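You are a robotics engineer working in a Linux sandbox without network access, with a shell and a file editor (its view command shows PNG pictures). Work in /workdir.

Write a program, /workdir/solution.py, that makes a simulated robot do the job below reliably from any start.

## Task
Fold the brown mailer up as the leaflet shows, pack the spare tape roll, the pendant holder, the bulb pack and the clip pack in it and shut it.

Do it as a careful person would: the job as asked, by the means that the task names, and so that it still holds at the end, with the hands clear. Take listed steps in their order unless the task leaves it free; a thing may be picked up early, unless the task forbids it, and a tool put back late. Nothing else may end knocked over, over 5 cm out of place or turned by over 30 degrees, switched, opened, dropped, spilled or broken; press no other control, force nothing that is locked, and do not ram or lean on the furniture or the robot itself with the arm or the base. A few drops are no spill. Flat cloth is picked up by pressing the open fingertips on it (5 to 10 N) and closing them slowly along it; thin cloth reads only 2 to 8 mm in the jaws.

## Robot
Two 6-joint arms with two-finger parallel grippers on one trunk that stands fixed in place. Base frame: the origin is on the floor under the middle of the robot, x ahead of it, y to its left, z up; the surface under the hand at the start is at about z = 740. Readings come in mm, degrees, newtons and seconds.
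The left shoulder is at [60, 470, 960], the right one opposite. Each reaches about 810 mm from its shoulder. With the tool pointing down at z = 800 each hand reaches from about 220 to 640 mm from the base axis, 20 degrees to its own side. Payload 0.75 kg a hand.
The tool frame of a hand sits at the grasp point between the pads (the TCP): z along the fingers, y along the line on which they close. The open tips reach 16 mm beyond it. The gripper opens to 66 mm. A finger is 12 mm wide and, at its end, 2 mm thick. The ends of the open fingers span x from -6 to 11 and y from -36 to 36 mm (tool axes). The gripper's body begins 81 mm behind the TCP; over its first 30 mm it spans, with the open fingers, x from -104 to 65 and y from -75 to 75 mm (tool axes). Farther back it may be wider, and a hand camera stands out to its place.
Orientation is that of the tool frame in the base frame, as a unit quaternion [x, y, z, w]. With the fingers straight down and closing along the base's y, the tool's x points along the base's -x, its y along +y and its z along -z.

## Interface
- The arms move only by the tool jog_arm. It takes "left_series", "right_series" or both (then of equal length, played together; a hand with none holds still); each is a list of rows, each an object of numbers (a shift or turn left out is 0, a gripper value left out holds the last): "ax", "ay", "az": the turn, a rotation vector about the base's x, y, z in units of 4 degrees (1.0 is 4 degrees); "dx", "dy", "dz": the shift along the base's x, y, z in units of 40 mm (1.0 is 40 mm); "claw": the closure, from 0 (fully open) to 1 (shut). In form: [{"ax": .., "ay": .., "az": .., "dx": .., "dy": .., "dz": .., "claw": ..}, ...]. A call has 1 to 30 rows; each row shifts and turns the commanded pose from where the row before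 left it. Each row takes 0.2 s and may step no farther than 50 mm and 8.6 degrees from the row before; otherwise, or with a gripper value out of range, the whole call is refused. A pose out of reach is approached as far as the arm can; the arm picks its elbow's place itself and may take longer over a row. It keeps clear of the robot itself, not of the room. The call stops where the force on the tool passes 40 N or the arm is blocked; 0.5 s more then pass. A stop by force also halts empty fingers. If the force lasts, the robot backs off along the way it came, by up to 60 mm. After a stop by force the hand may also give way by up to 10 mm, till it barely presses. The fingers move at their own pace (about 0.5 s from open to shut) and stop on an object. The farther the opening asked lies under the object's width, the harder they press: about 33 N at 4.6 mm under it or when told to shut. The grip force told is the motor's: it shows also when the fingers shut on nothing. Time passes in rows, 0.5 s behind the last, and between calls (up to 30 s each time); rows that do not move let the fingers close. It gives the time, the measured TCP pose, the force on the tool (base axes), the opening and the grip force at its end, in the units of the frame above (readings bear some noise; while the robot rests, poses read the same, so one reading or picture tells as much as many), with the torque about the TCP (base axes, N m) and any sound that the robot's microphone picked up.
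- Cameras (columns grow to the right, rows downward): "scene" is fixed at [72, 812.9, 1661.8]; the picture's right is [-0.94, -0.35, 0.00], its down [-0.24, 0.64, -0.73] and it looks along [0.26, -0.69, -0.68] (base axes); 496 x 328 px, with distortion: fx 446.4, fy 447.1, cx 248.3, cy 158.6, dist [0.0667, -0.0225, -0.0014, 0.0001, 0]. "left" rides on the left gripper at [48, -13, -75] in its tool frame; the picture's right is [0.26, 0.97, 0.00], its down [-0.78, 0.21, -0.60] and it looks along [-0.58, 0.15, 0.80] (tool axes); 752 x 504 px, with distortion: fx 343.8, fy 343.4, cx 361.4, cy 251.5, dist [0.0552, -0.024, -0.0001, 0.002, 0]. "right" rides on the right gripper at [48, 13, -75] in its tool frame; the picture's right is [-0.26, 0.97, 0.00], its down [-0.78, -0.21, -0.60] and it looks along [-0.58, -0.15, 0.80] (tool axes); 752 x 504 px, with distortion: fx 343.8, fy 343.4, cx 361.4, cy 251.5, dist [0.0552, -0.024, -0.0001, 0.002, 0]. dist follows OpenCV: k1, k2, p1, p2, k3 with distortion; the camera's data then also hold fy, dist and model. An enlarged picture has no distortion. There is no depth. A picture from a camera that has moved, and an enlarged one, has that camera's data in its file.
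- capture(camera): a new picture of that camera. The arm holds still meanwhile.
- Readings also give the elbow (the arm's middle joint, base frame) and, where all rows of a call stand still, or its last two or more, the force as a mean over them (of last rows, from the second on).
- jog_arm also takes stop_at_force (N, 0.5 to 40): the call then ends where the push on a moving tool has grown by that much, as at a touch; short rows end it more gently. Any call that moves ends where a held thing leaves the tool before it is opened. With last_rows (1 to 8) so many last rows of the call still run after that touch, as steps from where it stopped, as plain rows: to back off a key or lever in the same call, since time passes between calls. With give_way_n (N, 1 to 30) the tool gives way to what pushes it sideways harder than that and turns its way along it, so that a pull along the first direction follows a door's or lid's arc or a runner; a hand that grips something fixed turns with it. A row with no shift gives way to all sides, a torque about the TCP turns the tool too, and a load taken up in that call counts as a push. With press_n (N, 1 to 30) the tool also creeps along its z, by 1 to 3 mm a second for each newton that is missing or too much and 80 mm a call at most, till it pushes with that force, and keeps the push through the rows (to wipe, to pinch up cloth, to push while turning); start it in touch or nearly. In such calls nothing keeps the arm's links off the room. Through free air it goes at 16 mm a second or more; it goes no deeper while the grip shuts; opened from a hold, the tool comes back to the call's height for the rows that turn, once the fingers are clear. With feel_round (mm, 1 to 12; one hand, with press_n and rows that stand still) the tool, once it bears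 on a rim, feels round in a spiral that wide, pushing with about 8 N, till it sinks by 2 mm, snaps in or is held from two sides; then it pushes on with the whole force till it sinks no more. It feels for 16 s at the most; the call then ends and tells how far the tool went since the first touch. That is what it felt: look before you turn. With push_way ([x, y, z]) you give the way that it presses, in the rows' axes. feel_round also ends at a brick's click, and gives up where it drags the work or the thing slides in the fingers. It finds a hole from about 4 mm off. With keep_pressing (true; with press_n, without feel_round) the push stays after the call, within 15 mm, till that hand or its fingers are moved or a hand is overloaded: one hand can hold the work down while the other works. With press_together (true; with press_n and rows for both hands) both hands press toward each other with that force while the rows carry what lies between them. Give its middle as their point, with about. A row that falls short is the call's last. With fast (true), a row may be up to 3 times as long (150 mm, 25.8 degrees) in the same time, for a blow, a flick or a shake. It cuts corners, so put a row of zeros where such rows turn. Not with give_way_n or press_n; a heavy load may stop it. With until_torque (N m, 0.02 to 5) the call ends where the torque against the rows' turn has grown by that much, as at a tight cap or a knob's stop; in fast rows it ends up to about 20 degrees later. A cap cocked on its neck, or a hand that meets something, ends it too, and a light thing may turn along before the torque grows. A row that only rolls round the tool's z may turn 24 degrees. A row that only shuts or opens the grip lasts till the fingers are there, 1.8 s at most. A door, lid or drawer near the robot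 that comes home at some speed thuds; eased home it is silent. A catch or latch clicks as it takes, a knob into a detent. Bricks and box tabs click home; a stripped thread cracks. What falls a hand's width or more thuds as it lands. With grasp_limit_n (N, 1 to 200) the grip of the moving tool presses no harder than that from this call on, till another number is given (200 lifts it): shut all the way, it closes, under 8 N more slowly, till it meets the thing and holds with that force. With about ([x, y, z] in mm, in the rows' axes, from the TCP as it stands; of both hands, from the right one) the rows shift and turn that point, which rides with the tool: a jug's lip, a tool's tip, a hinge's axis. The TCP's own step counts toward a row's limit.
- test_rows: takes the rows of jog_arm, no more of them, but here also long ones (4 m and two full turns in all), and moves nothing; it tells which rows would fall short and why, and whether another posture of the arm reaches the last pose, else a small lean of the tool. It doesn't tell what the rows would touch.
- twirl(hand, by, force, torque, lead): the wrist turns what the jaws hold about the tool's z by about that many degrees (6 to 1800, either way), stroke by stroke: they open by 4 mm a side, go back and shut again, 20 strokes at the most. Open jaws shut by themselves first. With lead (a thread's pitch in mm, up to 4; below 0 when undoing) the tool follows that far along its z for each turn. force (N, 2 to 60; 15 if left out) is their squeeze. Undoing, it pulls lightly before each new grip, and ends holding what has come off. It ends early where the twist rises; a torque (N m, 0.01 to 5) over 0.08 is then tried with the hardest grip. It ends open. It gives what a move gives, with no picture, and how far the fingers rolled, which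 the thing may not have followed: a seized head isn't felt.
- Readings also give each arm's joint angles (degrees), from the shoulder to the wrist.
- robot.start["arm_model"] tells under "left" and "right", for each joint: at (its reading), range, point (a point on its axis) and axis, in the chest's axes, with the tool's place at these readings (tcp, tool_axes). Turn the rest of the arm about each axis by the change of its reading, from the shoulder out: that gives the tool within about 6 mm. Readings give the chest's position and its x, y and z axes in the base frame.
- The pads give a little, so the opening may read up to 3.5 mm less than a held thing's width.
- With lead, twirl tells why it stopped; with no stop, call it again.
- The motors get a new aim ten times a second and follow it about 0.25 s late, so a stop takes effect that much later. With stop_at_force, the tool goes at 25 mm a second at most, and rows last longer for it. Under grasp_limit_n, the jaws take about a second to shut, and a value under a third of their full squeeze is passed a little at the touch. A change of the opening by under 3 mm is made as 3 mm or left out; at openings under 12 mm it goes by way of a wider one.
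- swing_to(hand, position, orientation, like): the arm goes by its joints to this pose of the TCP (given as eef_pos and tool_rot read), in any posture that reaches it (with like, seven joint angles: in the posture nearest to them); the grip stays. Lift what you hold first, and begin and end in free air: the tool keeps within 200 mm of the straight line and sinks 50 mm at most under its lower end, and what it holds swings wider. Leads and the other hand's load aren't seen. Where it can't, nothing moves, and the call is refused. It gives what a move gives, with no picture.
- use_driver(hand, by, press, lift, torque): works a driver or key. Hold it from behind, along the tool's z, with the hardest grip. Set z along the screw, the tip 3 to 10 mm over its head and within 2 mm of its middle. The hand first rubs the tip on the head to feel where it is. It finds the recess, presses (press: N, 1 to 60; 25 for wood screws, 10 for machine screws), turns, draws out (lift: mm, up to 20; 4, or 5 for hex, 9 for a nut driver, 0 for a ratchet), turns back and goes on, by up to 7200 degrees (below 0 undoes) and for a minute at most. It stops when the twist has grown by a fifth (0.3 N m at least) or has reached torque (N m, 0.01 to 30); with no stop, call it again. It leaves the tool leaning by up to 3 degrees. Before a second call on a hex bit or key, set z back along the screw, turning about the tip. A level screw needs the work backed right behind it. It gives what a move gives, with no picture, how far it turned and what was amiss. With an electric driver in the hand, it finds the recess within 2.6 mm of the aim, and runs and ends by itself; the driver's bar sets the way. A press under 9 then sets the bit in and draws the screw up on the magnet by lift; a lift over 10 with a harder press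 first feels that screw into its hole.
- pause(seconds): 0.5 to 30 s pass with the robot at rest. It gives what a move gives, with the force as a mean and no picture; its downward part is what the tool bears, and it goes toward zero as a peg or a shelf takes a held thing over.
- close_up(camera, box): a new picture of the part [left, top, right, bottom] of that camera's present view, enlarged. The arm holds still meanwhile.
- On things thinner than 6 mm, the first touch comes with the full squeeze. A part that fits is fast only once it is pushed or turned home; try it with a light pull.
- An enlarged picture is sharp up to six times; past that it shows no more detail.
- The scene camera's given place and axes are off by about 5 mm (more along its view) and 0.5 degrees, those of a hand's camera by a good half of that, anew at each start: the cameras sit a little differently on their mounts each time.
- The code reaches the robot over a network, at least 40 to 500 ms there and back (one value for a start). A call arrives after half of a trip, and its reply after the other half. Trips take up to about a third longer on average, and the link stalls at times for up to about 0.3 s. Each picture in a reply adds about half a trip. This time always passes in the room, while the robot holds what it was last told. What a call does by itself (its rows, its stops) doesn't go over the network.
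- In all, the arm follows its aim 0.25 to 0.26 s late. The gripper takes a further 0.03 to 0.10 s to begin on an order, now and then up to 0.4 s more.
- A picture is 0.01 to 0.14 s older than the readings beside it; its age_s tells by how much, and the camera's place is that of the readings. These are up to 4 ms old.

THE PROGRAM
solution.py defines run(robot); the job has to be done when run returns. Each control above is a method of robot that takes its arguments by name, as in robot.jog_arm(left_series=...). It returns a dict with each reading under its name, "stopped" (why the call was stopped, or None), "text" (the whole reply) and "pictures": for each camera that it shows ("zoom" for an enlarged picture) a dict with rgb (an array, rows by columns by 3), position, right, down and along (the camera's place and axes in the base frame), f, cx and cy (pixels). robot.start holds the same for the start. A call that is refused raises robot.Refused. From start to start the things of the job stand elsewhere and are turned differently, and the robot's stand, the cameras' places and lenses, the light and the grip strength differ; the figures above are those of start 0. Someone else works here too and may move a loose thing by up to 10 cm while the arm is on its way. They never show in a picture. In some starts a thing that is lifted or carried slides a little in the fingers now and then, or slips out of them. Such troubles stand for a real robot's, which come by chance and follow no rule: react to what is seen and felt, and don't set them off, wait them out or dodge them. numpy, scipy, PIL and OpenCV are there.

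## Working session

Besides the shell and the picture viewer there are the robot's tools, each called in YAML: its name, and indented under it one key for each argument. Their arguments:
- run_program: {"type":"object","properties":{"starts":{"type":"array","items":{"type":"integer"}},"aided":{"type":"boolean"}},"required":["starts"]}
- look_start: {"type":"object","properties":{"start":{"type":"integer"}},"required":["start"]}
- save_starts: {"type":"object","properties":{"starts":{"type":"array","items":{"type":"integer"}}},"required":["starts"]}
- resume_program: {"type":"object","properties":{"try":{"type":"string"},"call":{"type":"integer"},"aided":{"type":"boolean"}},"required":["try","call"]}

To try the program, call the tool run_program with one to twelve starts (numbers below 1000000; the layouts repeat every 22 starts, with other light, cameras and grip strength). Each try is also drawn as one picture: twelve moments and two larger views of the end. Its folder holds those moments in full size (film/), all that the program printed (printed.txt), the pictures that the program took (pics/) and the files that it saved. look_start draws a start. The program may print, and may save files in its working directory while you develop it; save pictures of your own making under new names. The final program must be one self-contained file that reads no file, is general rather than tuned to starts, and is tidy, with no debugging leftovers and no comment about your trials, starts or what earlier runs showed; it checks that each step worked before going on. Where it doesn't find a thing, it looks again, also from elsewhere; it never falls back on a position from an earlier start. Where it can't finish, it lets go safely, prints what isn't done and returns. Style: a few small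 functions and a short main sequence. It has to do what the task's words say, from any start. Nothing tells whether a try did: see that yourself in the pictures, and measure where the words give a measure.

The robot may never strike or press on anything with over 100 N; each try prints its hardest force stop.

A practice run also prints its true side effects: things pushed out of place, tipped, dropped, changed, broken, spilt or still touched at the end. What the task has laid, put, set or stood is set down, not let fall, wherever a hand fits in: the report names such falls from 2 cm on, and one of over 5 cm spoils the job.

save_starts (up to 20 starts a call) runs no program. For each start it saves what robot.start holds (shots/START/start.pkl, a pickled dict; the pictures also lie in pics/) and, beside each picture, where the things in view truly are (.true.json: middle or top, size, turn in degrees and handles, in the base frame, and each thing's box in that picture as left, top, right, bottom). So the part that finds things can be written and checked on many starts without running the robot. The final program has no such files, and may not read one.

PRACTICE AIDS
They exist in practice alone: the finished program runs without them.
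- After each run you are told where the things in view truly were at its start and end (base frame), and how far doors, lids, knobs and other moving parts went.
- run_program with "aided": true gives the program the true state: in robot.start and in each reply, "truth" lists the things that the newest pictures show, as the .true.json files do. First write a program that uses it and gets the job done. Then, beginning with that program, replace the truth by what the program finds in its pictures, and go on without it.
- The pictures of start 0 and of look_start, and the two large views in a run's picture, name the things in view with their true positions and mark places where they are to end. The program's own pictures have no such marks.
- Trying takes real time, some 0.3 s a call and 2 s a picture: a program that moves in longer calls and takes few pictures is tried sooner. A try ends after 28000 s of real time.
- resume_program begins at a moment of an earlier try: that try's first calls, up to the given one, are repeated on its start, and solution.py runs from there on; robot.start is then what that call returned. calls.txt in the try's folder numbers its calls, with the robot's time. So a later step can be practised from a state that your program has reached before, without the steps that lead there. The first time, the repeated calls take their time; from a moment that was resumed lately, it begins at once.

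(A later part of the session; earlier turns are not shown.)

```bash
cd /workdir && cat dev/steps.py
```

```text
def moment(length, angle):
    """About how hard a crease of that length resists at that angle, N mm."""
    return 0.017 * length * min(angle, 0.425 * angle + 7.5)


def finger(p, R, opening, way):
    """The hand's pose that puts at p the fingertip that lies towards way."""
    return p - R[:, 1] * np.sign(R[:, 1] @ way) * opening / 2, R


def touching(p, R):
    """The pose in which the lowest corner of the fingertips is at p's height."""
    return p + Z * (5.4 * abs(R[2, 0]) + 1.5 * abs(R[2, 1])), R


def lift(rig, *arms, to=130):
    """Takes the hands straight up."""
    poses = {arm: arm.pose(arm.goal) for arm in arms}
    rig.move({arm: [(p + Z, R, 0 * Z), (np.r_[p[:2], TABLE + to], R)] for arm, (p, R) in poses.items()})


def park(rig, *arms):
    for arm in arms:
        rig.swing(arm, np.array([330, 430. * arm.side, 1000]), aim(0, 0))


def watch(rig, arm, further=0):
    """A picture of the work place from this hand's side."""
    rig.grip([arm], 66, 200)
    rig.swing(arm, np.array([320, (170. + 25 * further) * arm.side, 990 + 25 * further]), aim(-72 * arm.side, 18))
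    return prepare(rig.picture(arm.name))


def press(rig, poses, force, sideways=0):
    """Sets fingertips down from just above, {arm: (p, R)}, and presses with them."""
    rig.move({arm: [(p + 7 * Z, R)] for arm, (p, R) in poses.items()})
    rig.settle(*poses, tol=0.7)
    rig.move({arm: [(p - Z, R), (p - Z, R), (p - 2 * Z, R, sideways - force * Z)] for arm, (p, R) in poses.items()}, speed=40, relax=False)


def drag(rig, box, goal):
    """Slides the mailer to a pose with a fingertip on either side."""
    u = {arm: np.clip(328 - box.at(0, 120 * arm.side, 0)[0], -20, 50) for arm in rig.arms}
    spot = lambda m, arm, z=1: touching(m.at(u[arm], 120 * arm.side, z), aim(-90 * arm.side, 25, -90 * arm.side))
    rig.grip(rig.arms, 0)
    for arm in rig.arms:
        rig.swing(arm, *spot(box, arm, 90))
    press(rig, {arm: spot(box, arm, 3) for arm in rig.arms}, 4)
    way = [Mailer(box.pose + (goal - box.pose) * t) for t in np.linspace(0, 1, 7)[1:]]
    rig.move({arm: [spot(m, arm) for m in way] for arm in rig.arms}, speed=50, relax=False)
    box.pose = np.array(goal, float)
    for _ in range(2):
        lag = {arm: (spot(box, arm)[0] - arm.pose()[0]) * [1, 1, 0] for arm in rig.arms}
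        rig.move({arm: [(arm.pose(arm.goal)[0] + lag[arm].clip(-12, 12), spot(box, arm)[1])] for arm in rig.arms},
                 speed=20, relax=False)
    rig.move({arm: [spot(box, arm)] for arm in rig.arms})
    lift(rig, *rig.arms, to=90)


def pin(rig, box, arm, u, v, az, tilt, roll, force=14, opening=56):
    """Holds the base down with both fingertips."""
    p, R = touching(*box.hand(arm, u, v, 3, az, tilt, roll))
    rig.grip([arm], opening)
    rig.swing(arm, p + box.way(-25, 50 * arm.side, 110), R)
    rig.move({arm: [(p + box.way(-10, 0, 70), R)]})
    press(rig, {arm: (p, R)}, force)


def unpin(rig, box, arm, up=70):
    p, R = arm.pose(arm.goal)
    rig.move({arm: [(p + Z, R, 0 * Z), (p + box.way(-up / 7, 0, up), R), (p + box.way(-20, 170 * arm.side, up + 30), R)]})


def pinch_up(rig, box, arm, u, v, az, turn):
    """Lifts a side flap: one fingertip holds the card down, the other bears on the cut edge, and the hand turns."""
    way = rot(Z, box.pose[2]) @ Y * arm.side
    leaning = lambda angle: rot(np.cross(way, Z), angle) @ box.hand(arm, 0, 0, 0, az, 0)[1]
    p, R = finger(box.at(u, (v + 5.5 - 66) * arm.side, 3), leaning(-2.5), 66, -way)
    holder = -Y * np.sign(R[:, 1] @ way)
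    rig.grip([arm], 66)
    rig.swing(arm, p + 100 * Z, R)
    arm.pusher = holder * 25
    press(rig, {arm: (p, R)}, 12)
    rig.grip([arm], 52, 7)
    (p, R), arm.pusher = arm.pose(), holder * 30
    pivot = np.r_[(p + R @ holder * arm.opening / 2)[:2], TABLE + 1]
    pose = lambda angle: finger(pivot, leaning(angle), 60, -way)
    rig.move({arm: [pose(a) for a in np.r_[np.linspace(-2.5, -1, 6), np.linspace(0, turn, 8)]]}, relax=False)
    p, R = pose(turn)
    arm.pusher, arm.width = np.zeros(3), 66
    rig.move({arm: [(p + 6 * Z, R, 0 * Z), (p - 12 * R[:, 2] + 20 * Z, leaning(turn * .8)), (p + 80 * Z, leaning(0))]},
             grasp_limit_n=200)


def scoop_wall(rig, box, arm, wall, r=37):
    """Slides a finger in under a lifted ear, raises the wall with it and grips the ear."""
    s, w = arm.side, 1 if wall == 'back' else -1

    def pose(v, angle, h, opening=30, pull=0):
        R = box.hand(arm, 0, 0, 0, -90, 56 - angle / 10, w * angle - 90)[1]
        inward = box.frames(**{wall: angle})[wall][0][:, 2]
        force = inward * moment(190, angle) / r + rot(Z, box.pose[2]) @ Y * s * pull
        return *finger(box.on(wall, w * (56.5 + r), v * s, h, **{wall: angle}), R, opening, -inward), force, opening

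    rig.grip([arm], 30)
    p, R, *_ = pose(151, 0, 2)
    rig.swing(arm, p + 70 * Z, R, flip=(w > 0) == (s > 0))
    for height in (3, 0):
        rig.move({arm: [(p + height * Z, R)]})
        rig.settle(arm, tol=.7)
    rig.move({arm: [pose(130, 0, 2), pose(100, 0, 3), pose(80, 3, 1)] + [pose(80, a, 0) for a in np.linspace(8, 65, 7)]},
             speed=40, relax=False)
    rig.move({arm: [pose(84, 65, -1.5, 13), pose(100, 65, -1.5, 13, 1), pose(100, 65, -1.5, 0)]}, relax=False)
    if arm.opening < 1:
        raise Failed(f'the ear of the {wall} wall is not in the grip')
    return pose(100, 65, 0)[1]


def turn_wall(rig, box, arm, other, wall, R, top=146, r=37):
    """Turns a wall far past upright by its gripped ear, so that it springs back to stand."""
    s, w = arm.side, 1 if wall == 'back' else -1
    ear = wall[0] + 'ear' + 'RL'[s > 0]
    back = box.frames(**{wall: 65})[wall][0].T @ -R[:, 2]
    first = np.degrees(np.arctan2(back[2], abs(back[1])))
    hold = box.frames(**{wall: 65, ear: first})[ear][0].T @ R

    def pose(angle, load=1):
        bent = np.interp(angle, [65, 100, 146], [first, -4, -32])
        turn, shift = box.frames(**{wall: angle, ear: bent})[ear]
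        return turn @ [w * (56.5 + r), 98 * s, 0] + shift, turn @ hold, -Z * np.interp(angle, [100, 140], [2, 5 * load])

    rig.move({arm: [pose(72)]}, relax=False)
    unpin(rig, box, other, 20)
    pin(rig, box, other, 0, 178, -90, 30, 0)
    rig.move({arm: [pose(a) for a in np.linspace(80, top, 10)]}, speed=60, relax=False)
    rig.move({arm: [pose(a, .3) for a in np.linspace(top - 6, 82, 8)]}, speed=60, relax=False)
    p, R, _ = pose(82)
    rig.move({arm: [(p, R, 0 * Z, 40), (p, R), (p - 60 * R[:, 2], R), (p - 60 * R[:, 2] + 50 * Z, R)]})
    box.angles[wall], box.angles[ear] = 75, -8


def crease_wall(rig, box, arm, other, wall):
    """Presses a raised wall over till it nearly lies on the base, so that it springs back to upright."""
    w, first = 1 if wall == 'back' else -1, box.angles[wall]

    def pose(angle, load=1, gap=4):
        turn, shift = box.frames(**{wall: angle})[wall]
        R = box.hand(arm, 0, 0, 0, *((-130, np.interp(angle, [105, 160], [52, 18]), 30) if w > 0 else (0, 12, 180)))[1]
        force = np.interp(angle, [first, 140, 150, 162], [0, 5, 8, 16]) * load
        box.angles[wall] = angle  # dev
        return turn @ [w * (56.5 + 45), 60 * arm.side, -gap] + shift, R, turn[:, 2] * force

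    rig.grip([arm], 0)
    p, R, _ = pose(first, 0, 22)
    away = box.at(100 * w, 175 * arm.side, 70), R
    rig.swing(arm, away[0] + 50 * Z, R)
    rig.move({arm: [away, (p, R)]})
    for a in np.r_[np.linspace(first, 145, 7), 150, 156, 162, 166]:
        rig.move({arm: [pose(a)]}, speed=60, relax=False)
    rig.call('pause', seconds=15)
    for a in np.linspace(160, 95, 7):
        rig.move({arm: [pose(a, .3)]}, speed=60, relax=False)
    rig.move({arm: [pose(90, 0, 30), away]})
    box.angles.update({wall: 94, wall[0] + 'earL': -45, wall[0] + 'earR': -45})
    unpin(rig, box, other, 30)


def fold_ear(rig, box, arm, wall, top=145):
    """Pushes an ear round till it nearly meets its wall, so that it springs back to square."""
    s, w = arm.side, 1 if wall == 'back' else -1
    ear = wall[0] + 'ear' + 'RL'[s > 0]

    def pose(angle, reach=40, load=1, gap=6):
        turn, shift = box.frames(**{ear: angle})[ear]
        az = np.interp(angle, [40, 145], [-90, -70]) if w > 0 else np.interp(angle, [0, 50], [-102, -84])
        lean = -12 if w > 0 else np.interp(angle, [60, 140], [0, 12])
        R = rot(box.way(0, 1), lean) @ box.hand(arm, 0, 0, 0, az, 47, -90)[1]
        box.angles[ear] = angle  # dev
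        return turn @ [w * 73, (90 + reach) * s, -gap] + shift, R, turn[:, 2] * moment(53, max(angle, 0)) / 40 * load

    rig.grip([arm], 0)
    p, R, _ = pose(0, 32, gap=55)
    rig.swing(arm, p + box.way(0, 45 * s, 50), R)
    rig.move({arm: [(p, R), pose(0, 32, gap=35)]})
    for a in np.linspace(0, top, 12):
        rig.move({arm: [pose(a)]}, speed=70, relax=False)
    rig.move({arm: [pose(a, load=k) for a, k in ((125, .6), (100, .3), (75, 0), (50, 0))] + [pose(35, 75, 0)]})
    box.angles[ear] = 77
    lift(rig, arm, to=60)


def stand_wall(rig, box, arm, wall):
    """Sets a wall upright by pressing its folded ear down on the base."""
    w = 1 if wall == 'back' else -1
    pose = lambda u, v, z: box.hand(arm, w * u, v, z, -66 if w > 0 else -84, 52, -90)
    rig.grip([arm], 0)
    rig.swing(arm, *pose(30, 130, 95))
    rig.move({arm: [pose(30, 80, 72)]})
    rig.move({arm: [pose(30, 80, 57), (*pose(22, 80, 47), -4 * Z), pose(22, 80, 47), pose(22, 80, 47)]}, speed=20, relax=False)
    rig.move({arm: [(*pose(22, 80, 70), 0 * Z), pose(22, 130, 95)]})


def side_pose(box, arm, outer, total, reach, gap, tilt, opening, lower=False):
    """The pose in which the inner (or lower) fingertip is on the back of the inner wall, the side being bent so."""
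    n, out = 'RL'[arm.side > 0], rot(Z, box.pose[2]) @ Y * arm.side
    bent = {'outer' + n: outer, 'top' + n: total / 2, 'inner' + n: total / 2}
    turn, shift = box.frames(**bent)['inner' + n]
    R = rot(out * arm.side, -np.interp(tilt, [20, 52], [24, 0])) @ box.hand(arm, 0, 0, 0, -90, tilt, -90)[1]
    p = turn @ [-4, (158.4 + reach) * arm.side, -gap] + shift
    if opening is None:
        opening = (96 - abs(box.local(p)[1])) / np.cos(np.radians(tilt))
    box.angles.update(bent)  # dev
    return *finger(p, R, opening, out if lower else -out), turn[:, 2] * np.interp(outer + total, [20, 120, 200, 240], [0, 1.2, 1.8, 0]), opening


def scoop_side(rig, box, arm, low=0):
    """Slides a finger in under the lifted inner wall and bends the side up, so that it stays off the table."""
    pose = lambda outer, total, reach=38, gap=1.5: side_pose(box, arm, outer, total, reach, gap, 56 - outer / 3, 36, True)
    rig.grip([arm], 36)
    p, R, *_ = pose(0, 0, 66, low - .5)
    rig.swing(arm, p + 70 * Z, R)
    for height in (3, 0):
        rig.move({arm: [(p + height * Z, R)]})
        rig.settle(arm, tol=.7)
    rig.move({arm: [pose(0, 0, 52, low - .5), pose(0, 0, 40, -2.5), pose(4, 12)] + [pose(a, 12 + a * .6) for a in np.linspace(12, 65, 6)]}, speed=50, relax=False)
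    rig.move({arm: [pose(45, 35), pose(25, 25), pose(15, 20, 50, 8), pose(15, 20, 85, 8)]})
    lift(rig, arm, to=110)
    box.angles.update({panel + 'RL'[arm.side > 0]: angle for panel, angle in (('outer', 28), ('top', 8), ('inner', 14))})


def roll_side(rig, box, arm):
    """Stands the outer wall up, rolls the inner wall over the ears and squeezes the two till the tabs click."""
    pose = lambda outer, total, tilt, opening=None, gap=1.5, reach=35: side_pose(box, arm, outer, total, reach, gap, tilt, opening)
    rig.grip([arm], 10)
    p, R, *_ = pose(20, 18, 52, 10, 20, 85)
    rig.swing(arm, p + 60 * Z, R)
    rig.move({arm: [(p, R)]})
    rig.move({arm: [pose(20, 18, 52, 10, 20, 72), pose(20, 18, 52, 10, 16), pose(32, 28, 52, 10, 4), pose(50, 40, 50, 30),
                    pose(70, 52, 48, 50), pose(86, 62, 45, 56)]}, speed=60, relax=False)
    rig.move({arm: [pose(90, total, tilt) for total, tilt in ((75, 36), (90, 28), (105, 20), (120, 14), (135, 9))]}, speed=40, relax=False)
    p, R, *_ = pose(90, 160, 0, reach=43)
    rig.move({arm: [pose(90, 148, 4, reach=38), (p, R, -3 * Z, 26), (p, R), (p, R)]}, speed=40, relax=False)


def latch_side(rig, box, arm):
    """Squeezes the double wall and strokes it downwards till both tabs have clicked into their slots."""
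    pose = lambda reach: side_pose(box, arm, 90, 180, reach, 1.5, 0, 9)[:2]
    heard = rig.clicks
    for squeeze in (13, 16, 19):
        rig.move({arm: [(*pose(33), 0 * Z, 20)]}, speed=40)
        rig.grip([arm], 0, squeeze)
        rig.call('pause', seconds=2)
        rig.move({arm: [(*pose(35), -16 * Z), (*pose(48), -16 * Z)]}, speed=4, relax=False)
        rig.move({arm: [(*pose(48), 0 * Z)] * 2}, relax=False)
        rig.grip([arm], 20)
        if rig.clicks > heard + 1:
            break
    rig.grip([arm], 30, 200)
    lift(rig, arm, to=80)
    box.angles.update({panel + 'RL'[arm.side > 0]: 89 for panel in ('outer', 'top', 'inner', 'bear', 'fear')})
    if rig.clicks == heard:
        raise Failed('the tabs did not click')


def press_side(rig, box, arm):
    """Presses the top of a double wall down."""
    rig.grip([arm], 0)
    press(rig, {arm: touching(box.at(-4, 89 * arm.side, 62), side_pose(box, arm, 90, 180, 0, 0, 0, 9)[1])}, 20)
    rig.call('pause', seconds=3)
    lift(rig, arm, to=100)


def hold_side(rig, box, arm, lean=24, goal=None):
    """Grips a finished side wall and, given a goal, slides the mailer there."""
    pose = lambda: (box.at(-4, 89.9 * arm.side, 36), rot(rot(Z, box.pose[2]) @ Y, -lean) @ box.hand(arm, 0, 0, 0, -90, 0, -90)[1])
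    p, R = pose()
    rig.grip([arm], 30, 200)
    rig.swing(arm, p - 95 * R[:, 2], R)
    rig.move({arm: [(p - 45 * R[:, 2], R)]})
    rig.settle(arm)
    rig.move({arm: [(p, R)]})
    rig.grip([arm], 0, 20)
    if goal is not None:
        box.pose = goal * 1.0
        rig.move({arm: [pose()]}, speed=50, turn=20)
        rig.settle(arm)


def leave_side(rig, arm):
    rig.grip([arm], 30, 200)
    p, R = arm.pose(arm.goal)
    rig.move({arm: [(p - 85 * R[:, 2], R)]})
    park(rig, arm)
```

```bash
cd /workdir && cat dev/lid.py dev/carry.py dev/fake.py dev/scan.py dev/devtools.py
```

```text
def clamp_pose(box, arm, u, v):
    return box.hand(arm, u, v, 104, -90, 53)


def fold_wing(rig, box, arm, r=38):
    """Pushes a wing round with one finger, the other being behind the lid, and squeezes it flat on the lid."""
    wing = 'wing' + 'RL'[arm.side > 0]
    back = box.local(box.on('lid', 167, 0, 0))[0]

    def pose(angle, gap=1.5):
        turn, shift = box.frames(**{wing: angle})[wing]
        u, v, _ = box.local(turn @ [177, (82.1 + r) * arm.side, -gap] + shift)
        opening = max(back + np.interp(angle, [100, 150], [8, 2]) - u, 8)
        box.angles[wing] = angle  # dev
        force = turn[:, 2] * moment(101, angle) / r * np.interp(angle, [120, 150], [1, 0])
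        return *clamp_pose(box, arm, u + opening / 2, abs(v)), force, opening

    rig.grip([arm], 8, 200)
    p, R, *_ = pose(0, 26)
    rig.swing(arm, p - 60 * R[:, 2], R)
    rig.move({arm: [(p, R), pose(0, 12), pose(15, 5)] + [pose(a) for a in np.linspace(30, 90, 5)]}, speed=60, relax=False)
    rig.move({arm: [pose(a) for a in np.linspace(105, 150, 4)]}, speed=50, relax=False)
    rig.move({arm: [(*clamp_pose(box, arm, back - 2, 50), 0 * Z, 0)]}, speed=30)
    rig.call('pause', seconds=1)
    p, R = clamp_pose(box, arm, back - 22, 54)
    rig.move({arm: [(p, R, 0 * Z, 66), (p, R), (p - 110 * R[:, 2], R)]})
    box.angles[wing] = 96


def fold_tuck(rig, box, arm, top=118, r=36):
    """Grips the tuck flap by its faces and turns it over its crease."""
    hold = box.frames(back=90, lid=0, tuck=0)['tuck'][0].T @ box.hand(arm, 0, 0, 0, -90, 60, 180)[1]

    def pose(angle, load=0):
        turn, shift = box.frames(tuck=angle)['tuck']
        p = turn @ [224.2 + r, 52 * arm.side, 0] + shift
        box.angles['tuck'] = angle  # dev
        return p, turn @ hold, unit(box.on('lid', 114.5, 52 * arm.side, 0) - p) * load

    first = box.angles['tuck']
    p, R, _ = pose(first)
    rig.grip([arm], 44, 200)
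    rig.swing(arm, p - 70 * R[:, 2], R)
    rig.move({arm: [(p, R)]})
    rig.settle(arm)
    rig.grip([arm], 0)
    rig.move({arm: [pose(a, min(a / 20, 2.5)) for a in np.linspace(first, top, 10)]}, speed=60, relax=False)
    rig.move({arm: [pose(a) for a in np.linspace(top - 10, 60, 5)]}, speed=60)
    rig.grip([arm], 30)
    p, R, _ = pose(60)
    rig.move({arm: [(p - 70 * R[:, 2], R)]})
    box.angles['tuck'] = 59


def pin_side(rig, box, arm):
    """Holds the mailer down by the top of a side wall."""
    p, R = touching(*box.hand(arm, 0, 90.5, 61, -90, 45, -90))
    rig.grip([arm], 0, 200)
    rig.swing(arm, p - 70 * R[:, 2], R)
    press(rig, {arm: (p, R)}, 14, rot(Z, box.pose[2]) @ Y * -3 * arm.side)


def shut_lid(rig, box, arm, v=50):
    """Draws the lid down by its tuck flap, bends the flap in between both fingers and pushes the lid home."""
    first, rest = box.angles['lid'], box.angles['tuck']
    ahead = rot(Z, box.pose[2]) @ X
    hand = lambda tilt, lean=22: rot(np.cross(Z, ahead), -tilt) @ box.hand(arm, 0, 0, 0, -90, lean)[1]

    def pose(lid, tuck, reach=33, opening=None, gap=3.5):
        box.angles.update(lid=lid, tuck=tuck)  # dev
        frames = box.frames(lid=lid, tuck=tuck)
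        front, rear = box.on('tuck', 224.2 + reach, v, -gap, lid=lid, tuck=tuck), box.on('lid', 196, v, -3.5, lid=lid)
        span = rear - front
        tilt = max(np.degrees(np.arctan2(span[2], span @ ahead)), 0)
        opening = opening or np.linalg.norm(span)
        force = frames['tuck'][0][:, 2] * (2.65 * max(tuck - rest, 0) / reach + lid / 100) + frames['lid'][0][:, 2] * tilt / 30
        return *finger(front, hand(tilt, np.interp(lid, [5, 45], [42, 22])), opening, -ahead), force, opening

    rig.grip([arm], 20, 200)
    p, R, *_ = pose(first, rest, 8, 20, 14)
    rig.swing(arm, p + 40 * Z, R)
    rig.move({arm: [(p, R)]})
    rig.settle(arm)
    rig.move({arm: [pose(lid, rest + 2, 10, 20) for lid in np.linspace(first, 49, 6)]}, speed=50, relax=False)
    rig.move({arm: [pose(50, rest + 8)]}, speed=30, relax=False)
    rig.move({arm: [pose(52, 85), pose(54, 100), pose(56, 116)]}, speed=30, relax=False)
    rig.move({arm: [pose(63, 116), pose(71, 111)]}, speed=30, relax=False)
    box.angles.update(lid=90, tuck=90)
    on_lid = lambda lid, tilt, opening, force: (*finger(box.on('lid', 196, v, -3.5, lid=lid), hand(tilt), opening, ahead), -force * Z, opening)
    rig.move({arm: [on_lid(72, 20, 50, 2), on_lid(74, 0, 56, 2), on_lid(82, 0, 56, 3), on_lid(92, 0, 56, 6)]}, speed=30, relax=False)
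    lift(rig, arm, to=130)


LOOKOUTS = ((310, 290, 1050, -8), (430, 270, 1050, -8), (285, 450, 1000, -10), (470, 430, 1000, 0), (380, 110, 1040, -8))
# where each item goes: u, v, lean of the hand, height of the fingertips, width between them
SLOTS = {'tape roll': (23, 32, 28, 6, 49), 'pendant holder': (28, -36, 30, 10, 32),
         'clip pack': (-20, -32, 0, 8, 50), 'bulb pack': (-24, 30, 0, 13, 56)}


def locate(rig, places, names):
    """Searches the table for items with the hands' cameras and notes their places."""
    names = set(names)
    for x, y, z, tilt in LOOKOUTS:
        for arm in rig.arms:
            rig.grip([arm], 66, 200)
            rig.swing(arm, np.array([x, y * arm.side, z]), aim(0, tilt))
            pic = rig.picture(arm.name)
            park(rig, arm)
            for name in list(names):
                pose = find_item(pic, name)
                if pose is not None:
                    places[name] = pose
                    names.remove(name)
            if not names:
                return
    raise Failed(f'the {" and the ".join(names)} cannot be found')


def take(rig, arm, places, name, hold):
    """Goes to an item, looks again from close by and grips it; hold gives the hand's pose for the item's."""
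    rig.grip([arm], 66, 200)
    p, R = hold(places[name])
    rig.swing(arm, p - 95 * R[:, 2], R)
    for _ in range(4):
        rig.move({arm: [(p - 58 * R[:, 2], R)]})
        before, seen = places[name], find_item(rig.picture(arm.name), name)
        if seen is None:
            raise Failed(f'the {name} is not where it was')
        places[name] = seen
        p, R = hold(seen)
        if np.linalg.norm((seen - before)[:2]) < 8:
            break
    rig.move({arm: [(p - 32 * R[:, 2], R)]})
    rig.settle(arm)
    rig.move({arm: [(p, R)]}, speed=60)
    rig.grip([arm], 0, 9)
    carry(rig, arm, name, [(p + 12 * Z, R)])


def carry(rig, arm, name, poses, **pace):
    rig.move({arm: poses}, **pace)
    if arm.opening < 18:
        raise Failed(f'the {name} is not in the grip')


def distance(point, a, b):
    """From a point to the stretch between a and b."""
    return np.linalg.norm(a + (b - a) * np.clip((point - a) @ (b - a) / ((b - a) @ (b - a) + 1e-6), 0, 1) - point)


def put_aside(rig, places, name, x):
    """Carries an item just above the table to where it is out of the way of the folding."""
    arm = rig.left if places[name][1] > 0 else rig.right
    others, goal = [p[:2] for n, p in places.items() if n != name], np.array([x, 480. * arm.side, 0])
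    while any(np.linalg.norm(goal[:2] - p) < 75 for p in others):
        goal[0] += 15

    def hold(pose):
        gap = min((p - pose[:2] for p in others), key=np.linalg.norm, default=[200, 0])
        az = pose[2] if 'pack' in name else np.degrees(np.arctan2(gap[1], gap[0])) * (np.linalg.norm(gap) < 110)
        return np.r_[pose[:2], TABLE + 7], aim((az + 90) % 180 - 90, 0)

    take(rig, arm, places, name, hold)
    p, R = hold(places[name])
    up = Z * (42 if any(distance(q, p[:2], goal[:2]) < 72 for q in others) else 12)
    down = np.r_[goal[:2], TABLE + 7]
    carry(rig, arm, name, [(p + up, R), (down + up, aim(0, 0))])
    rig.move({arm: [(down - Z, aim(0, 0))]}, speed=40)
    rig.grip([arm], 66, 200)
    lift(rig, arm, to=100)
    places[name] = goal


def pack_item(rig, box, places, name):
    """Takes an item and sets it down in its place in the mailer."""
    arm = rig.left if places[name][1] > 0 else rig.right
    s, (u, v, lean, z, width) = arm.side, SLOTS[name]

    def heading(pose):
        natural = np.degrees(np.arctan2(pose[1] - 470 * s, pose[0] - 60)) + 60 * s
        return natural + s * (((pose[2] + 90 - natural) * s + 45) % 180 - 45) * ('pack' in name)

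    over = lambda u, v, h, turn=0: (box.at(u, v, z + h), aim(box.pose[2] + turn, lean, 180))
    take(rig, arm, places, name, lambda pose: (np.r_[pose[:2], TABLE + z], aim(heading(pose), lean, 180)))
    carry(rig, arm, name, [over(u - 10, 330 * s, 14, heading(places[name]) / 2), over(u - 10, 220 * s, 20, 10 * s)])
    carry(rig, arm, name, [over(u - 10, 180 * s, 78), over(u - 10, v, 78), over(u, v, 45)])
    rig.settle(arm)
    carry(rig, arm, name, [over(u, v, 2)], speed=40)
    rig.grip([arm], width + 7, 200)
    rig.move({arm: [over(u, v, 40), over(u - 10, v, 80), over(-40, 200 * s, 110)]})
    del places[name]
"""dry run of solution.py: perfect arms, no pictures; reports table/platform/hand clearances"""
import sys, runpy, numpy as np, pickle, traceback
from scipy.spatial import cKDTree
src=open('/workdir/dev/_dry.py').read(); G={'__name__':'sol'}; exec(compile(src,'solution.py','exec'),G)
def hull(op):
    P=[]
    for d in np.arange(10,96,10):
        w=6+22*min(d,70)/70; t=min(1.5+20.5*d/50,25)
        P+=[(x+2.9*(d<30),s*(op/2+t),d) for x in(-w,w) for s in(-1,1)]
    P+=[(x,y,d) for x in(-22,22) for y in np.linspace(-75,75,7) for d in(95,122)]
    P+=[(x,y,d) for x in(45,65) for y in(-30,0,30) for d in(85,105)]
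    P+=[(x,y,d) for x in(-104,-70,-40) for y in(-22,22) for d in(125,165)]
    P+=[(x,y,d) for x in(-30,30) for y in(-30,30) for d in(150,185,216,245)]
    P=np.array(P,float); P[:,2]=16-P[:,2]; return P
def pts(a,q):
    p,R=a.true.fk(q[:6])[:2]; return p+hull(q[6] if len(q)>6 else a.width)@R.T
worst={}
import cv2
def samp(poly):
    poly=np.float32(poly); lo,hi=poly.min(0),poly.max(0)
    P=[(u,v,0) for u in np.linspace(lo[0],hi[0],int((hi[0]-lo[0])/8)+2) for v in np.linspace(lo[1],hi[1],int((hi[1]-lo[1])/8)+2) if cv2.pointPolygonTest(poly,(float(u),float(v)),True)>-.1]
    return np.array(P+[(*q,0) for q in poly])
SAMP={n:samp(p[3]) for n,p in G['PANELS'].items()}
def check(rig,qs):
    P={a:pts(a,qs.get(a,a.q)) for a in rig.arms}
    fr=[f for f in traceback.extract_stack() if f.filename=='solution.py' and f.name not in ('move','swing','play','grip','settle','carry','press','lift')][-1:]; key='/'.join(f'{f.name}:{f.lineno}' for f in fr)
    out={'hands':cKDTree(P[rig.left]).query(P[rig.right])[0].min()-25}
    for a in qs:
        out['table'+a.name[0]]=P[a][:,2].min()-742; out['platform'+a.name[0]]=np.maximum(188-P[a][:,0],-1e9).__neg__().clip(None,1e9).__array__()[P[a][:,2]<843].min() if (P[a][:,2]<843).any() else 99
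    box=BOX
    if box is not None:
        F=box.frames()
        for a in qs:
            p,R=a.true.fk(qs[a][:6])[:2]; op=qs[a][6]/2 if len(qs[a])>6 else a.width/2
            for n,S in SAMP.items():
                T=((S@F[n][0].T+F[n][1])-p)@R; T[:,2]=16-T[:,2]; T[:,1]=abs(T[:,1])
                for part,lo,hi in (('rail',(-22,-1e3,95),(22,75,122)),('cam',(20,-1e3,82),(65,30,108)),('dummy',(-104,-1e3,125),(-20,22,165)),('body',(-30,-1e3,122),(30,30,245)),('finger',(-24,op,50),(24,op+24,95))):
                    d=np.maximum(np.array(lo)-T,T-np.array(hi)).max(1).min()-4
                    if d<0: out[a.name[0]+part+'-'+n]=d
    for k,v in out.items():
        if v<0: worst[(key,k)]=min(worst.get((key,k),0),round(v))
Rig=G['Rig']
def play(rig,cmds,**o):
    n=max(len(c) for c in cmds.values()); rig.robot.n+=1; rig.robot.rows+=n
    for k in range(n):
        check(rig,{a:c[min(k,len(c)-1)] for a,c in cmds.items()})
    for a,c in cmds.items(): a.cmd=c[-1]; a.q=a.goal.copy(); a.opening=a.width or 30.
def swing(rig,arm,p,R,flip=False):
    q=arm.solve(p,R,arm.nominal.posture(p-R@G['TIP'],R,flip)); rig.robot.n+=1
    if '-q' in sys.argv: print('swing',arm.name,np.round(q))
    arm.q=arm.goal=q; arm.cmd=np.r_[q,arm.width]; check(rig,{arm:q})
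def commands(a,path,relax):
    a.goal=path[-1][:6]; a.push=path[-1][6:9]; a.width=path[-1][9]; return [np.r_[p[:6],p[9]] for p in path]
G['Arm'].commands=commands
Rig.clicks=property(lambda s:2*s.robot.n,lambda s,v:None); Rig.call=lambda *a,**k:{'stopped':None}; Rig.play=play; Rig.swing=swing; Rig.picture=lambda *a,**k:None
BOX=G['Mailer']([342,-2,11.]); G['print']=print
def observe(rig,box,*arms,**r):
    for a in arms or rig.arms: G['watch'](rig,a)
    G['park'](rig,*(arms or rig.arms))
G['observe']=observe; G['prepare']=lambda p:p; G['find_blank']=lambda p:BOX; G['calibrate']=lambda *a:True; G['ckpt']=lambda *a:None
IT={'tape roll':[300,250,0.],'pendant holder':[480,215,0.],'bulb pack':[312,-340,20.],'clip pack':[409,-285,-40.]}
G['find_item']=lambda pic,n,floor=0:np.array((G['_D']['places'] or IT).get(n,IT[n]))
_pinch=G['pinch_up']
def pinch(rig,box,arm,u,v,az,turn):
    _pinch(rig,box,arm,u,v,az,turn); box.angles[('inner' if v>200 else 'bear' if u>0 else 'fear')+'RL'[arm.side>0]]=.575*(turn-13)
G['pinch_up']=pinch
_ears=G['fold_ears']
def ears(rig,box,a,b): _ears(rig,box,a,b); box.angles.update(back=84 if a.side<0 else 90,front=84 if a.side<0 else 90)
G['fold_ears']=ears
_stand=G['stand_wall']
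def stand(rig,box,a,w): _stand(rig,box,a,w); box.angles[w]=90
G['stand_wall']=stand
_restore=G['restore']
def restore(*a):
    global BOX
    out=_restore(*a); BOX=out[1]; return out
G['restore']=restore
class Rb:
    n=0;rows=0;start=pickle.load(open('/workdir/shots/13/start.pkl','rb')); truth=[]
    class Refused(Exception): pass
    def pause(s,**k): return {}
rb=Rb()
try: G['main'](rb)
except Exception: print([f'{f.name}:{f.lineno}' for f in traceback.extract_tb(sys.exc_info()[2])][1:],traceback.format_exc().splitlines()[-1])
print('dry ok, rows',rb.rows); by={}
for (k,w),v in worst.items(): by.setdefault(k,[]).append(f'{w}{v}')
for k,v in by.items(): print(' ',k,*v)
"""reach/platform margins of each step over mailer poses"""
import sys; src=open('/workdir/dev/fake.py').read().split('rb=Rb()')[0]; names=sys.argv[1:]; exec(src)
M=[99]
def check(rig,qs):
    for a,q in qs.items():
        P=pts(a,q); M[0]=min(M[0],np.maximum(P[:,0]-188,P[:,2]-843).min())
        lim=np.minimum(q[:6]-a.true.range[:,0],a.true.range[:,1]-q[:6]); k=lim.argmin()
        if lim[k]<J[0]: J[:]=lim[k],k
        W[0]=max(W[0],np.linalg.norm(a.nominal.fk(q[:6])[2][4]-a.nominal.points[1]))
rig=Rig(Rb()); L,R=rig.arms; g=type('g',(),G); rig.robot.rows=0
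side={k+s:89 for k in('outer','top','inner','bear','fear') for s in'LR'}; up=dict(back=90,front=90)
def wall(b,w): g.pin(rig,b,R,*((-5,20,-85,35,0) if w=='back' else (0,35,0,10,180))); g.turn_wall(rig,b,L,R,w,g.scoop_wall(rig,b,L,w)); g.crease_wall(rig,b,L,R,w)
def pk(b,n): g.pack_item(rig,b,{n:np.array(IT[n])},n)
S={'pinchI':((344,12,1),{},lambda b:[_pinch(rig,b,a,-8,215.4,180,36) for a in(L,R)]),'pinchB':((344,12,1),{},lambda b:_pinch(rig,b,L,80,142.3,0,25)),'back':((344,12,1),{},lambda b:wall(b,'back')),
'pinchF':((386,0,-1),{},lambda b:_pinch(rig,b,L,-80,142.3,0,25)),'front':((386,0,-1),{},lambda b:wall(b,'front')),
'ears':((388,0,0),up,lambda b:[(g.pin(rig,b,o,-5,25,0,12,180),g.fold_ear(rig,b,a,'back',156),g.fold_ear(rig,b,a,'front',152),g.unpin(rig,b,o)) for a,o in((L,R),(R,L))]),
'stand':((388,0,0),up,lambda b:[_stand(rig,b,L,w) for w in('back','front')]),
'side':((388,0,0),up,lambda b:[(g.pin(rig,b,R,-1,25,-62,29,-140,14,0),g.scoop_side(rig,b,a),g.roll_side(rig,b,a),g.latch_side(rig,b,a),g.press_side(rig,b,a),g.hold_side(rig,b,a)) for a in(L,R)]),
'hold':((382,-3,3),{**up,**side},lambda b:[g.hold_side(rig,b,a,38) for a in(L,R)]),
'pack':((382,-3,3),{**up,**side},lambda b:[pk(b,n) for n in IT]),'tuck':((382,-3,3),{**up,**side},lambda b:g.fold_tuck(rig,b,R)),
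'wing':((382,-3,3),{**up,**side},lambda b:[g.fold_wing(rig,b,a) for a in(L,R)]),'shut':((382,-3,3),{**up,**side,'tuck':59},lambda b:(g.pin_side(rig,b,L),g.shut_lid(rig,b,R)))}
IT.update({'tape roll':[370,480,0.],'pendant holder':[485,480,0.],'bulb pack':[370,-480,0.],'clip pack':[485,-480,0.]})
D=[(0,0,0),(-14,-16,-6),(-14,16,6),(14,-16,-6),(14,16,6),(14,-16,6),(14,16,-6)]; print(' '*7,*[f'{str(d):16}' for d in D])
for n in names or S:
    x,A,f=S[n]; out=[]
    for d in D:
        M[0]=99; J=[99,0]; W=[0]; g.park(rig,L,R); b=G['Mailer'](np.add(x,d),A)
        try: f(b); out.append(f'p{M[0]:.0f} j{J[1]}:{J[0]:.0f} w{W[0]:.0f}')
        except G['Failed'] as e: out.append('X'+str(e)[4]+str(e)[-15:].replace('.',''))
    print(f'{n:7}',*[f'{o:16}' for o in out])


# ---------------------------------------------------------------- development only
import os, traceback, io, sys, pickle, builtins, time
np.set_printoptions(precision=1, suppress=True, linewidth=200)
_L = {'back wall':(56.5,0),'front wall':(-56.5,0),'left outer wall':(0,93.3),'right outer wall':(0,-93.3)}
_N = {'back wall':'back','front wall':'front','lid':'lid','tuck flap':'tuck'}
for _s in ('left','right'):
    for _a,_b in (('outer wall','outer'),('wall top','top'),('inner wall','inner'),('back ear','bear'),('front ear','fear'),('lid wing','wing')):
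        _N[f'{_s} {_a}']=_b+_s[0].upper()
_D={'out':[],'dev':None,'depth':0,'places':None,'T':{}}
def print(*a,**k): _D['out'].append(f"{_D['dev'].n} "+' '.join(map(str,a)))
class Dev:
    def __init__(s, robot):
        s.r=robot; s.start=robot.start; s.Refused=robot.Refused; s.n=0; s.truth=robot.start.get('truth',[]); s.log=[]
    def __getattr__(s,k):
        def f(**a):
            out=getattr(s.r,k)(**a); s.n+=1
            if 'truth' in out: s.truth=out['truth']; _D['T'].update({t['name']:t for t in s.truth})
            fr=[f'{f.name}:{f.lineno}' for f in traceback.extract_stack() if f.filename==main.__code__.co_filename and f.name not in('f','call','play','run','main','<lambda>','<listcomp>','<genexpr>','until','observe_')][-4:]
            rig=_D.get('rig'); tips={a.name:(*a.pose(a.goal),a.push.copy()) for a in rig.arms} if rig else None
            s.log.append((s.n,k,a,dict({x:y for x,y in out.items() if x not in('pictures','text')},where=fr,goal=tips)))
            if out.get('stopped') and 'left the tool' not in out['stopped']: print('  !stopped',fr,out['stopped'][:70])
            if out.get('heard'): print('  !heard',fr[-2:],out['heard'])
            return out
        return f
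def tpose(T):
    A=[];B=[];y0=None
    for t in T:
        n=t['name'][13:]
        if 'pivot' in t and n in _L: A.append(_L[n]);B.append(t['pivot'][:2])
        if t['name']=='brown mailer': A.append((0,0));B.append(t['centre'][:2]);y0=t['yaw']+90;c0=t['centre'][:2]
    if y0 is None: return np.zeros(3)
    A=np.array(A,float);B=np.array(B)
    return least_squares(lambda x:np.r_[(on_table(x,A)[:,:2]-B).ravel(),x[2]-y0],[*c0,y0]).x
def ckpt(rig,box):
    r=rig.robot
    pickle.dump((r.n,rig.clicks,box.__dict__,_D['places'],[{k:(v.__dict__ if isinstance(v,Chain) else v) for k,v in a.__dict__.items()} for a in rig.arms]),open(f'ck_{r.n}.pkl','wb'))
def restore(robot,path):
    n,clicks,b,places,arms=pickle.load(open(path,'rb')); rig=Rig.__new__(Rig); rig.robot=robot; rig.clicks=clicks; robot.n=n; rig.arms=[]
    for s in arms:
        a=Arm.__new__(Arm); a.__dict__.update(s)
        for k in('nominal','true'): c=Chain.__new__(Chain); c.__dict__.update(s[k]); setattr(a,k,c)
        rig.arms.append(a)
    rig.left,rig.right=rig.arms; box=Mailer(b['pose'],b['angles']); _D.update(places=places,rig=rig,box=box); return rig,box,places
_observe,_track,_find_item,_fit_arm,_calibrate,_clear,_run,_init=observe,track,find_item,fit_arm,calibrate,clear_table,run,Rig.__init__
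def _init2(s,robot): _init(s,robot); _D['rig']=s
Rig.__init__=_init2
def track(box,pics,**ranges):
    before=(box.pose.copy(),dict(box.angles)); t0=time.time(); n=_track(box,pics,**ranges); T=list(_D['T'].values())
    seen={_N[t['name'][13:]]:t['now'] for t in T if 'now' in t}; tp=tpose(T); _D['box']=box
    pickle.dump(dict(pics=[{k:v for k,v in p.items() if k not in('maps','card')} for p in pics],before=before,pose=tp,angles={**box.angles,**seen},seen=seen,ranges=ranges,est=(box.pose.copy(),dict(box.angles))),open(f"sync_{_D['dev'].n}.pkl",'wb'))
    fr=[f.name for f in traceback.extract_stack() if f.name not in('track','observe','until','<lambda>')][-1]
    show=lambda k,a: f"{k}={a:.0f}"+(f"({seen[k]:.0f})" if k in seen and abs(seen[k]-a)>2.5 else '' if k in seen else '?')
    print(fr,len(pics),n,np.round(box.pose).astype(int),'e',box.pose-tp if T else '',*[show(k,a) for k,a in box.angles.items() if k in ranges or abs(a-before[1][k])>4 or abs(a-seen.get(k,a))>4.5])
    return n
def observe(rig,box,*arms,**ranges):
    _D['T']={}; _observe(rig,box,*arms,**ranges)
    if not arms: ckpt(rig,box)
def find_item(pic,name,floor=0):
    p=_find_item(pic,name,floor); t=[t for t in _D['dev'].truth if t['name'].endswith(name)]; t=t[0] if t else None
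    _D.setdefault('items',[]).append((_D['dev'].n,name,{k:v for k,v in pic.items() if k not in('maps','card')},p,t))
    if p is not None or t: print('item',name,p,'e',np.r_[p[:2]-t['centre'][:2],((p[2]-t['yaw']+90)%180-90)*('pack' in name)] if t and p is not None else t and t['centre'])
    return p
def fit_arm(arm,views): _D['fit']=(len(views),_fit_arm(arm,views)); _D['views'+arm.name]=views; return _D['fit'][1]
def calibrate(rig,arm,box): _D['fit']=None; ok=_calibrate(rig,arm,box); print('cal',arm.name,ok,_D['fit'],arm.true.err); return ok
def clear_table(rig): _D['places']=_clear(rig); return _D['places']
def main(robot): _run(robot)
def run(robot):
    dev=_D['dev']=Dev(robot)
    try: main(dev)
    except Exception: print('CRASH',[f'{f.name}:{f.lineno}' for f in traceback.extract_tb(sys.exc_info()[2])][1:],traceback.format_exc().splitlines()[-1][:150])
    pickle.dump(dev.log,open('log.pkl','wb')); pickle.dump(_D.get('items',[]),open('items.pkl','wb')); open('dev.txt','w').write('\n'.join(_D['out'])+'\n'); builtins.print(_D['out'][-1][:150])
```

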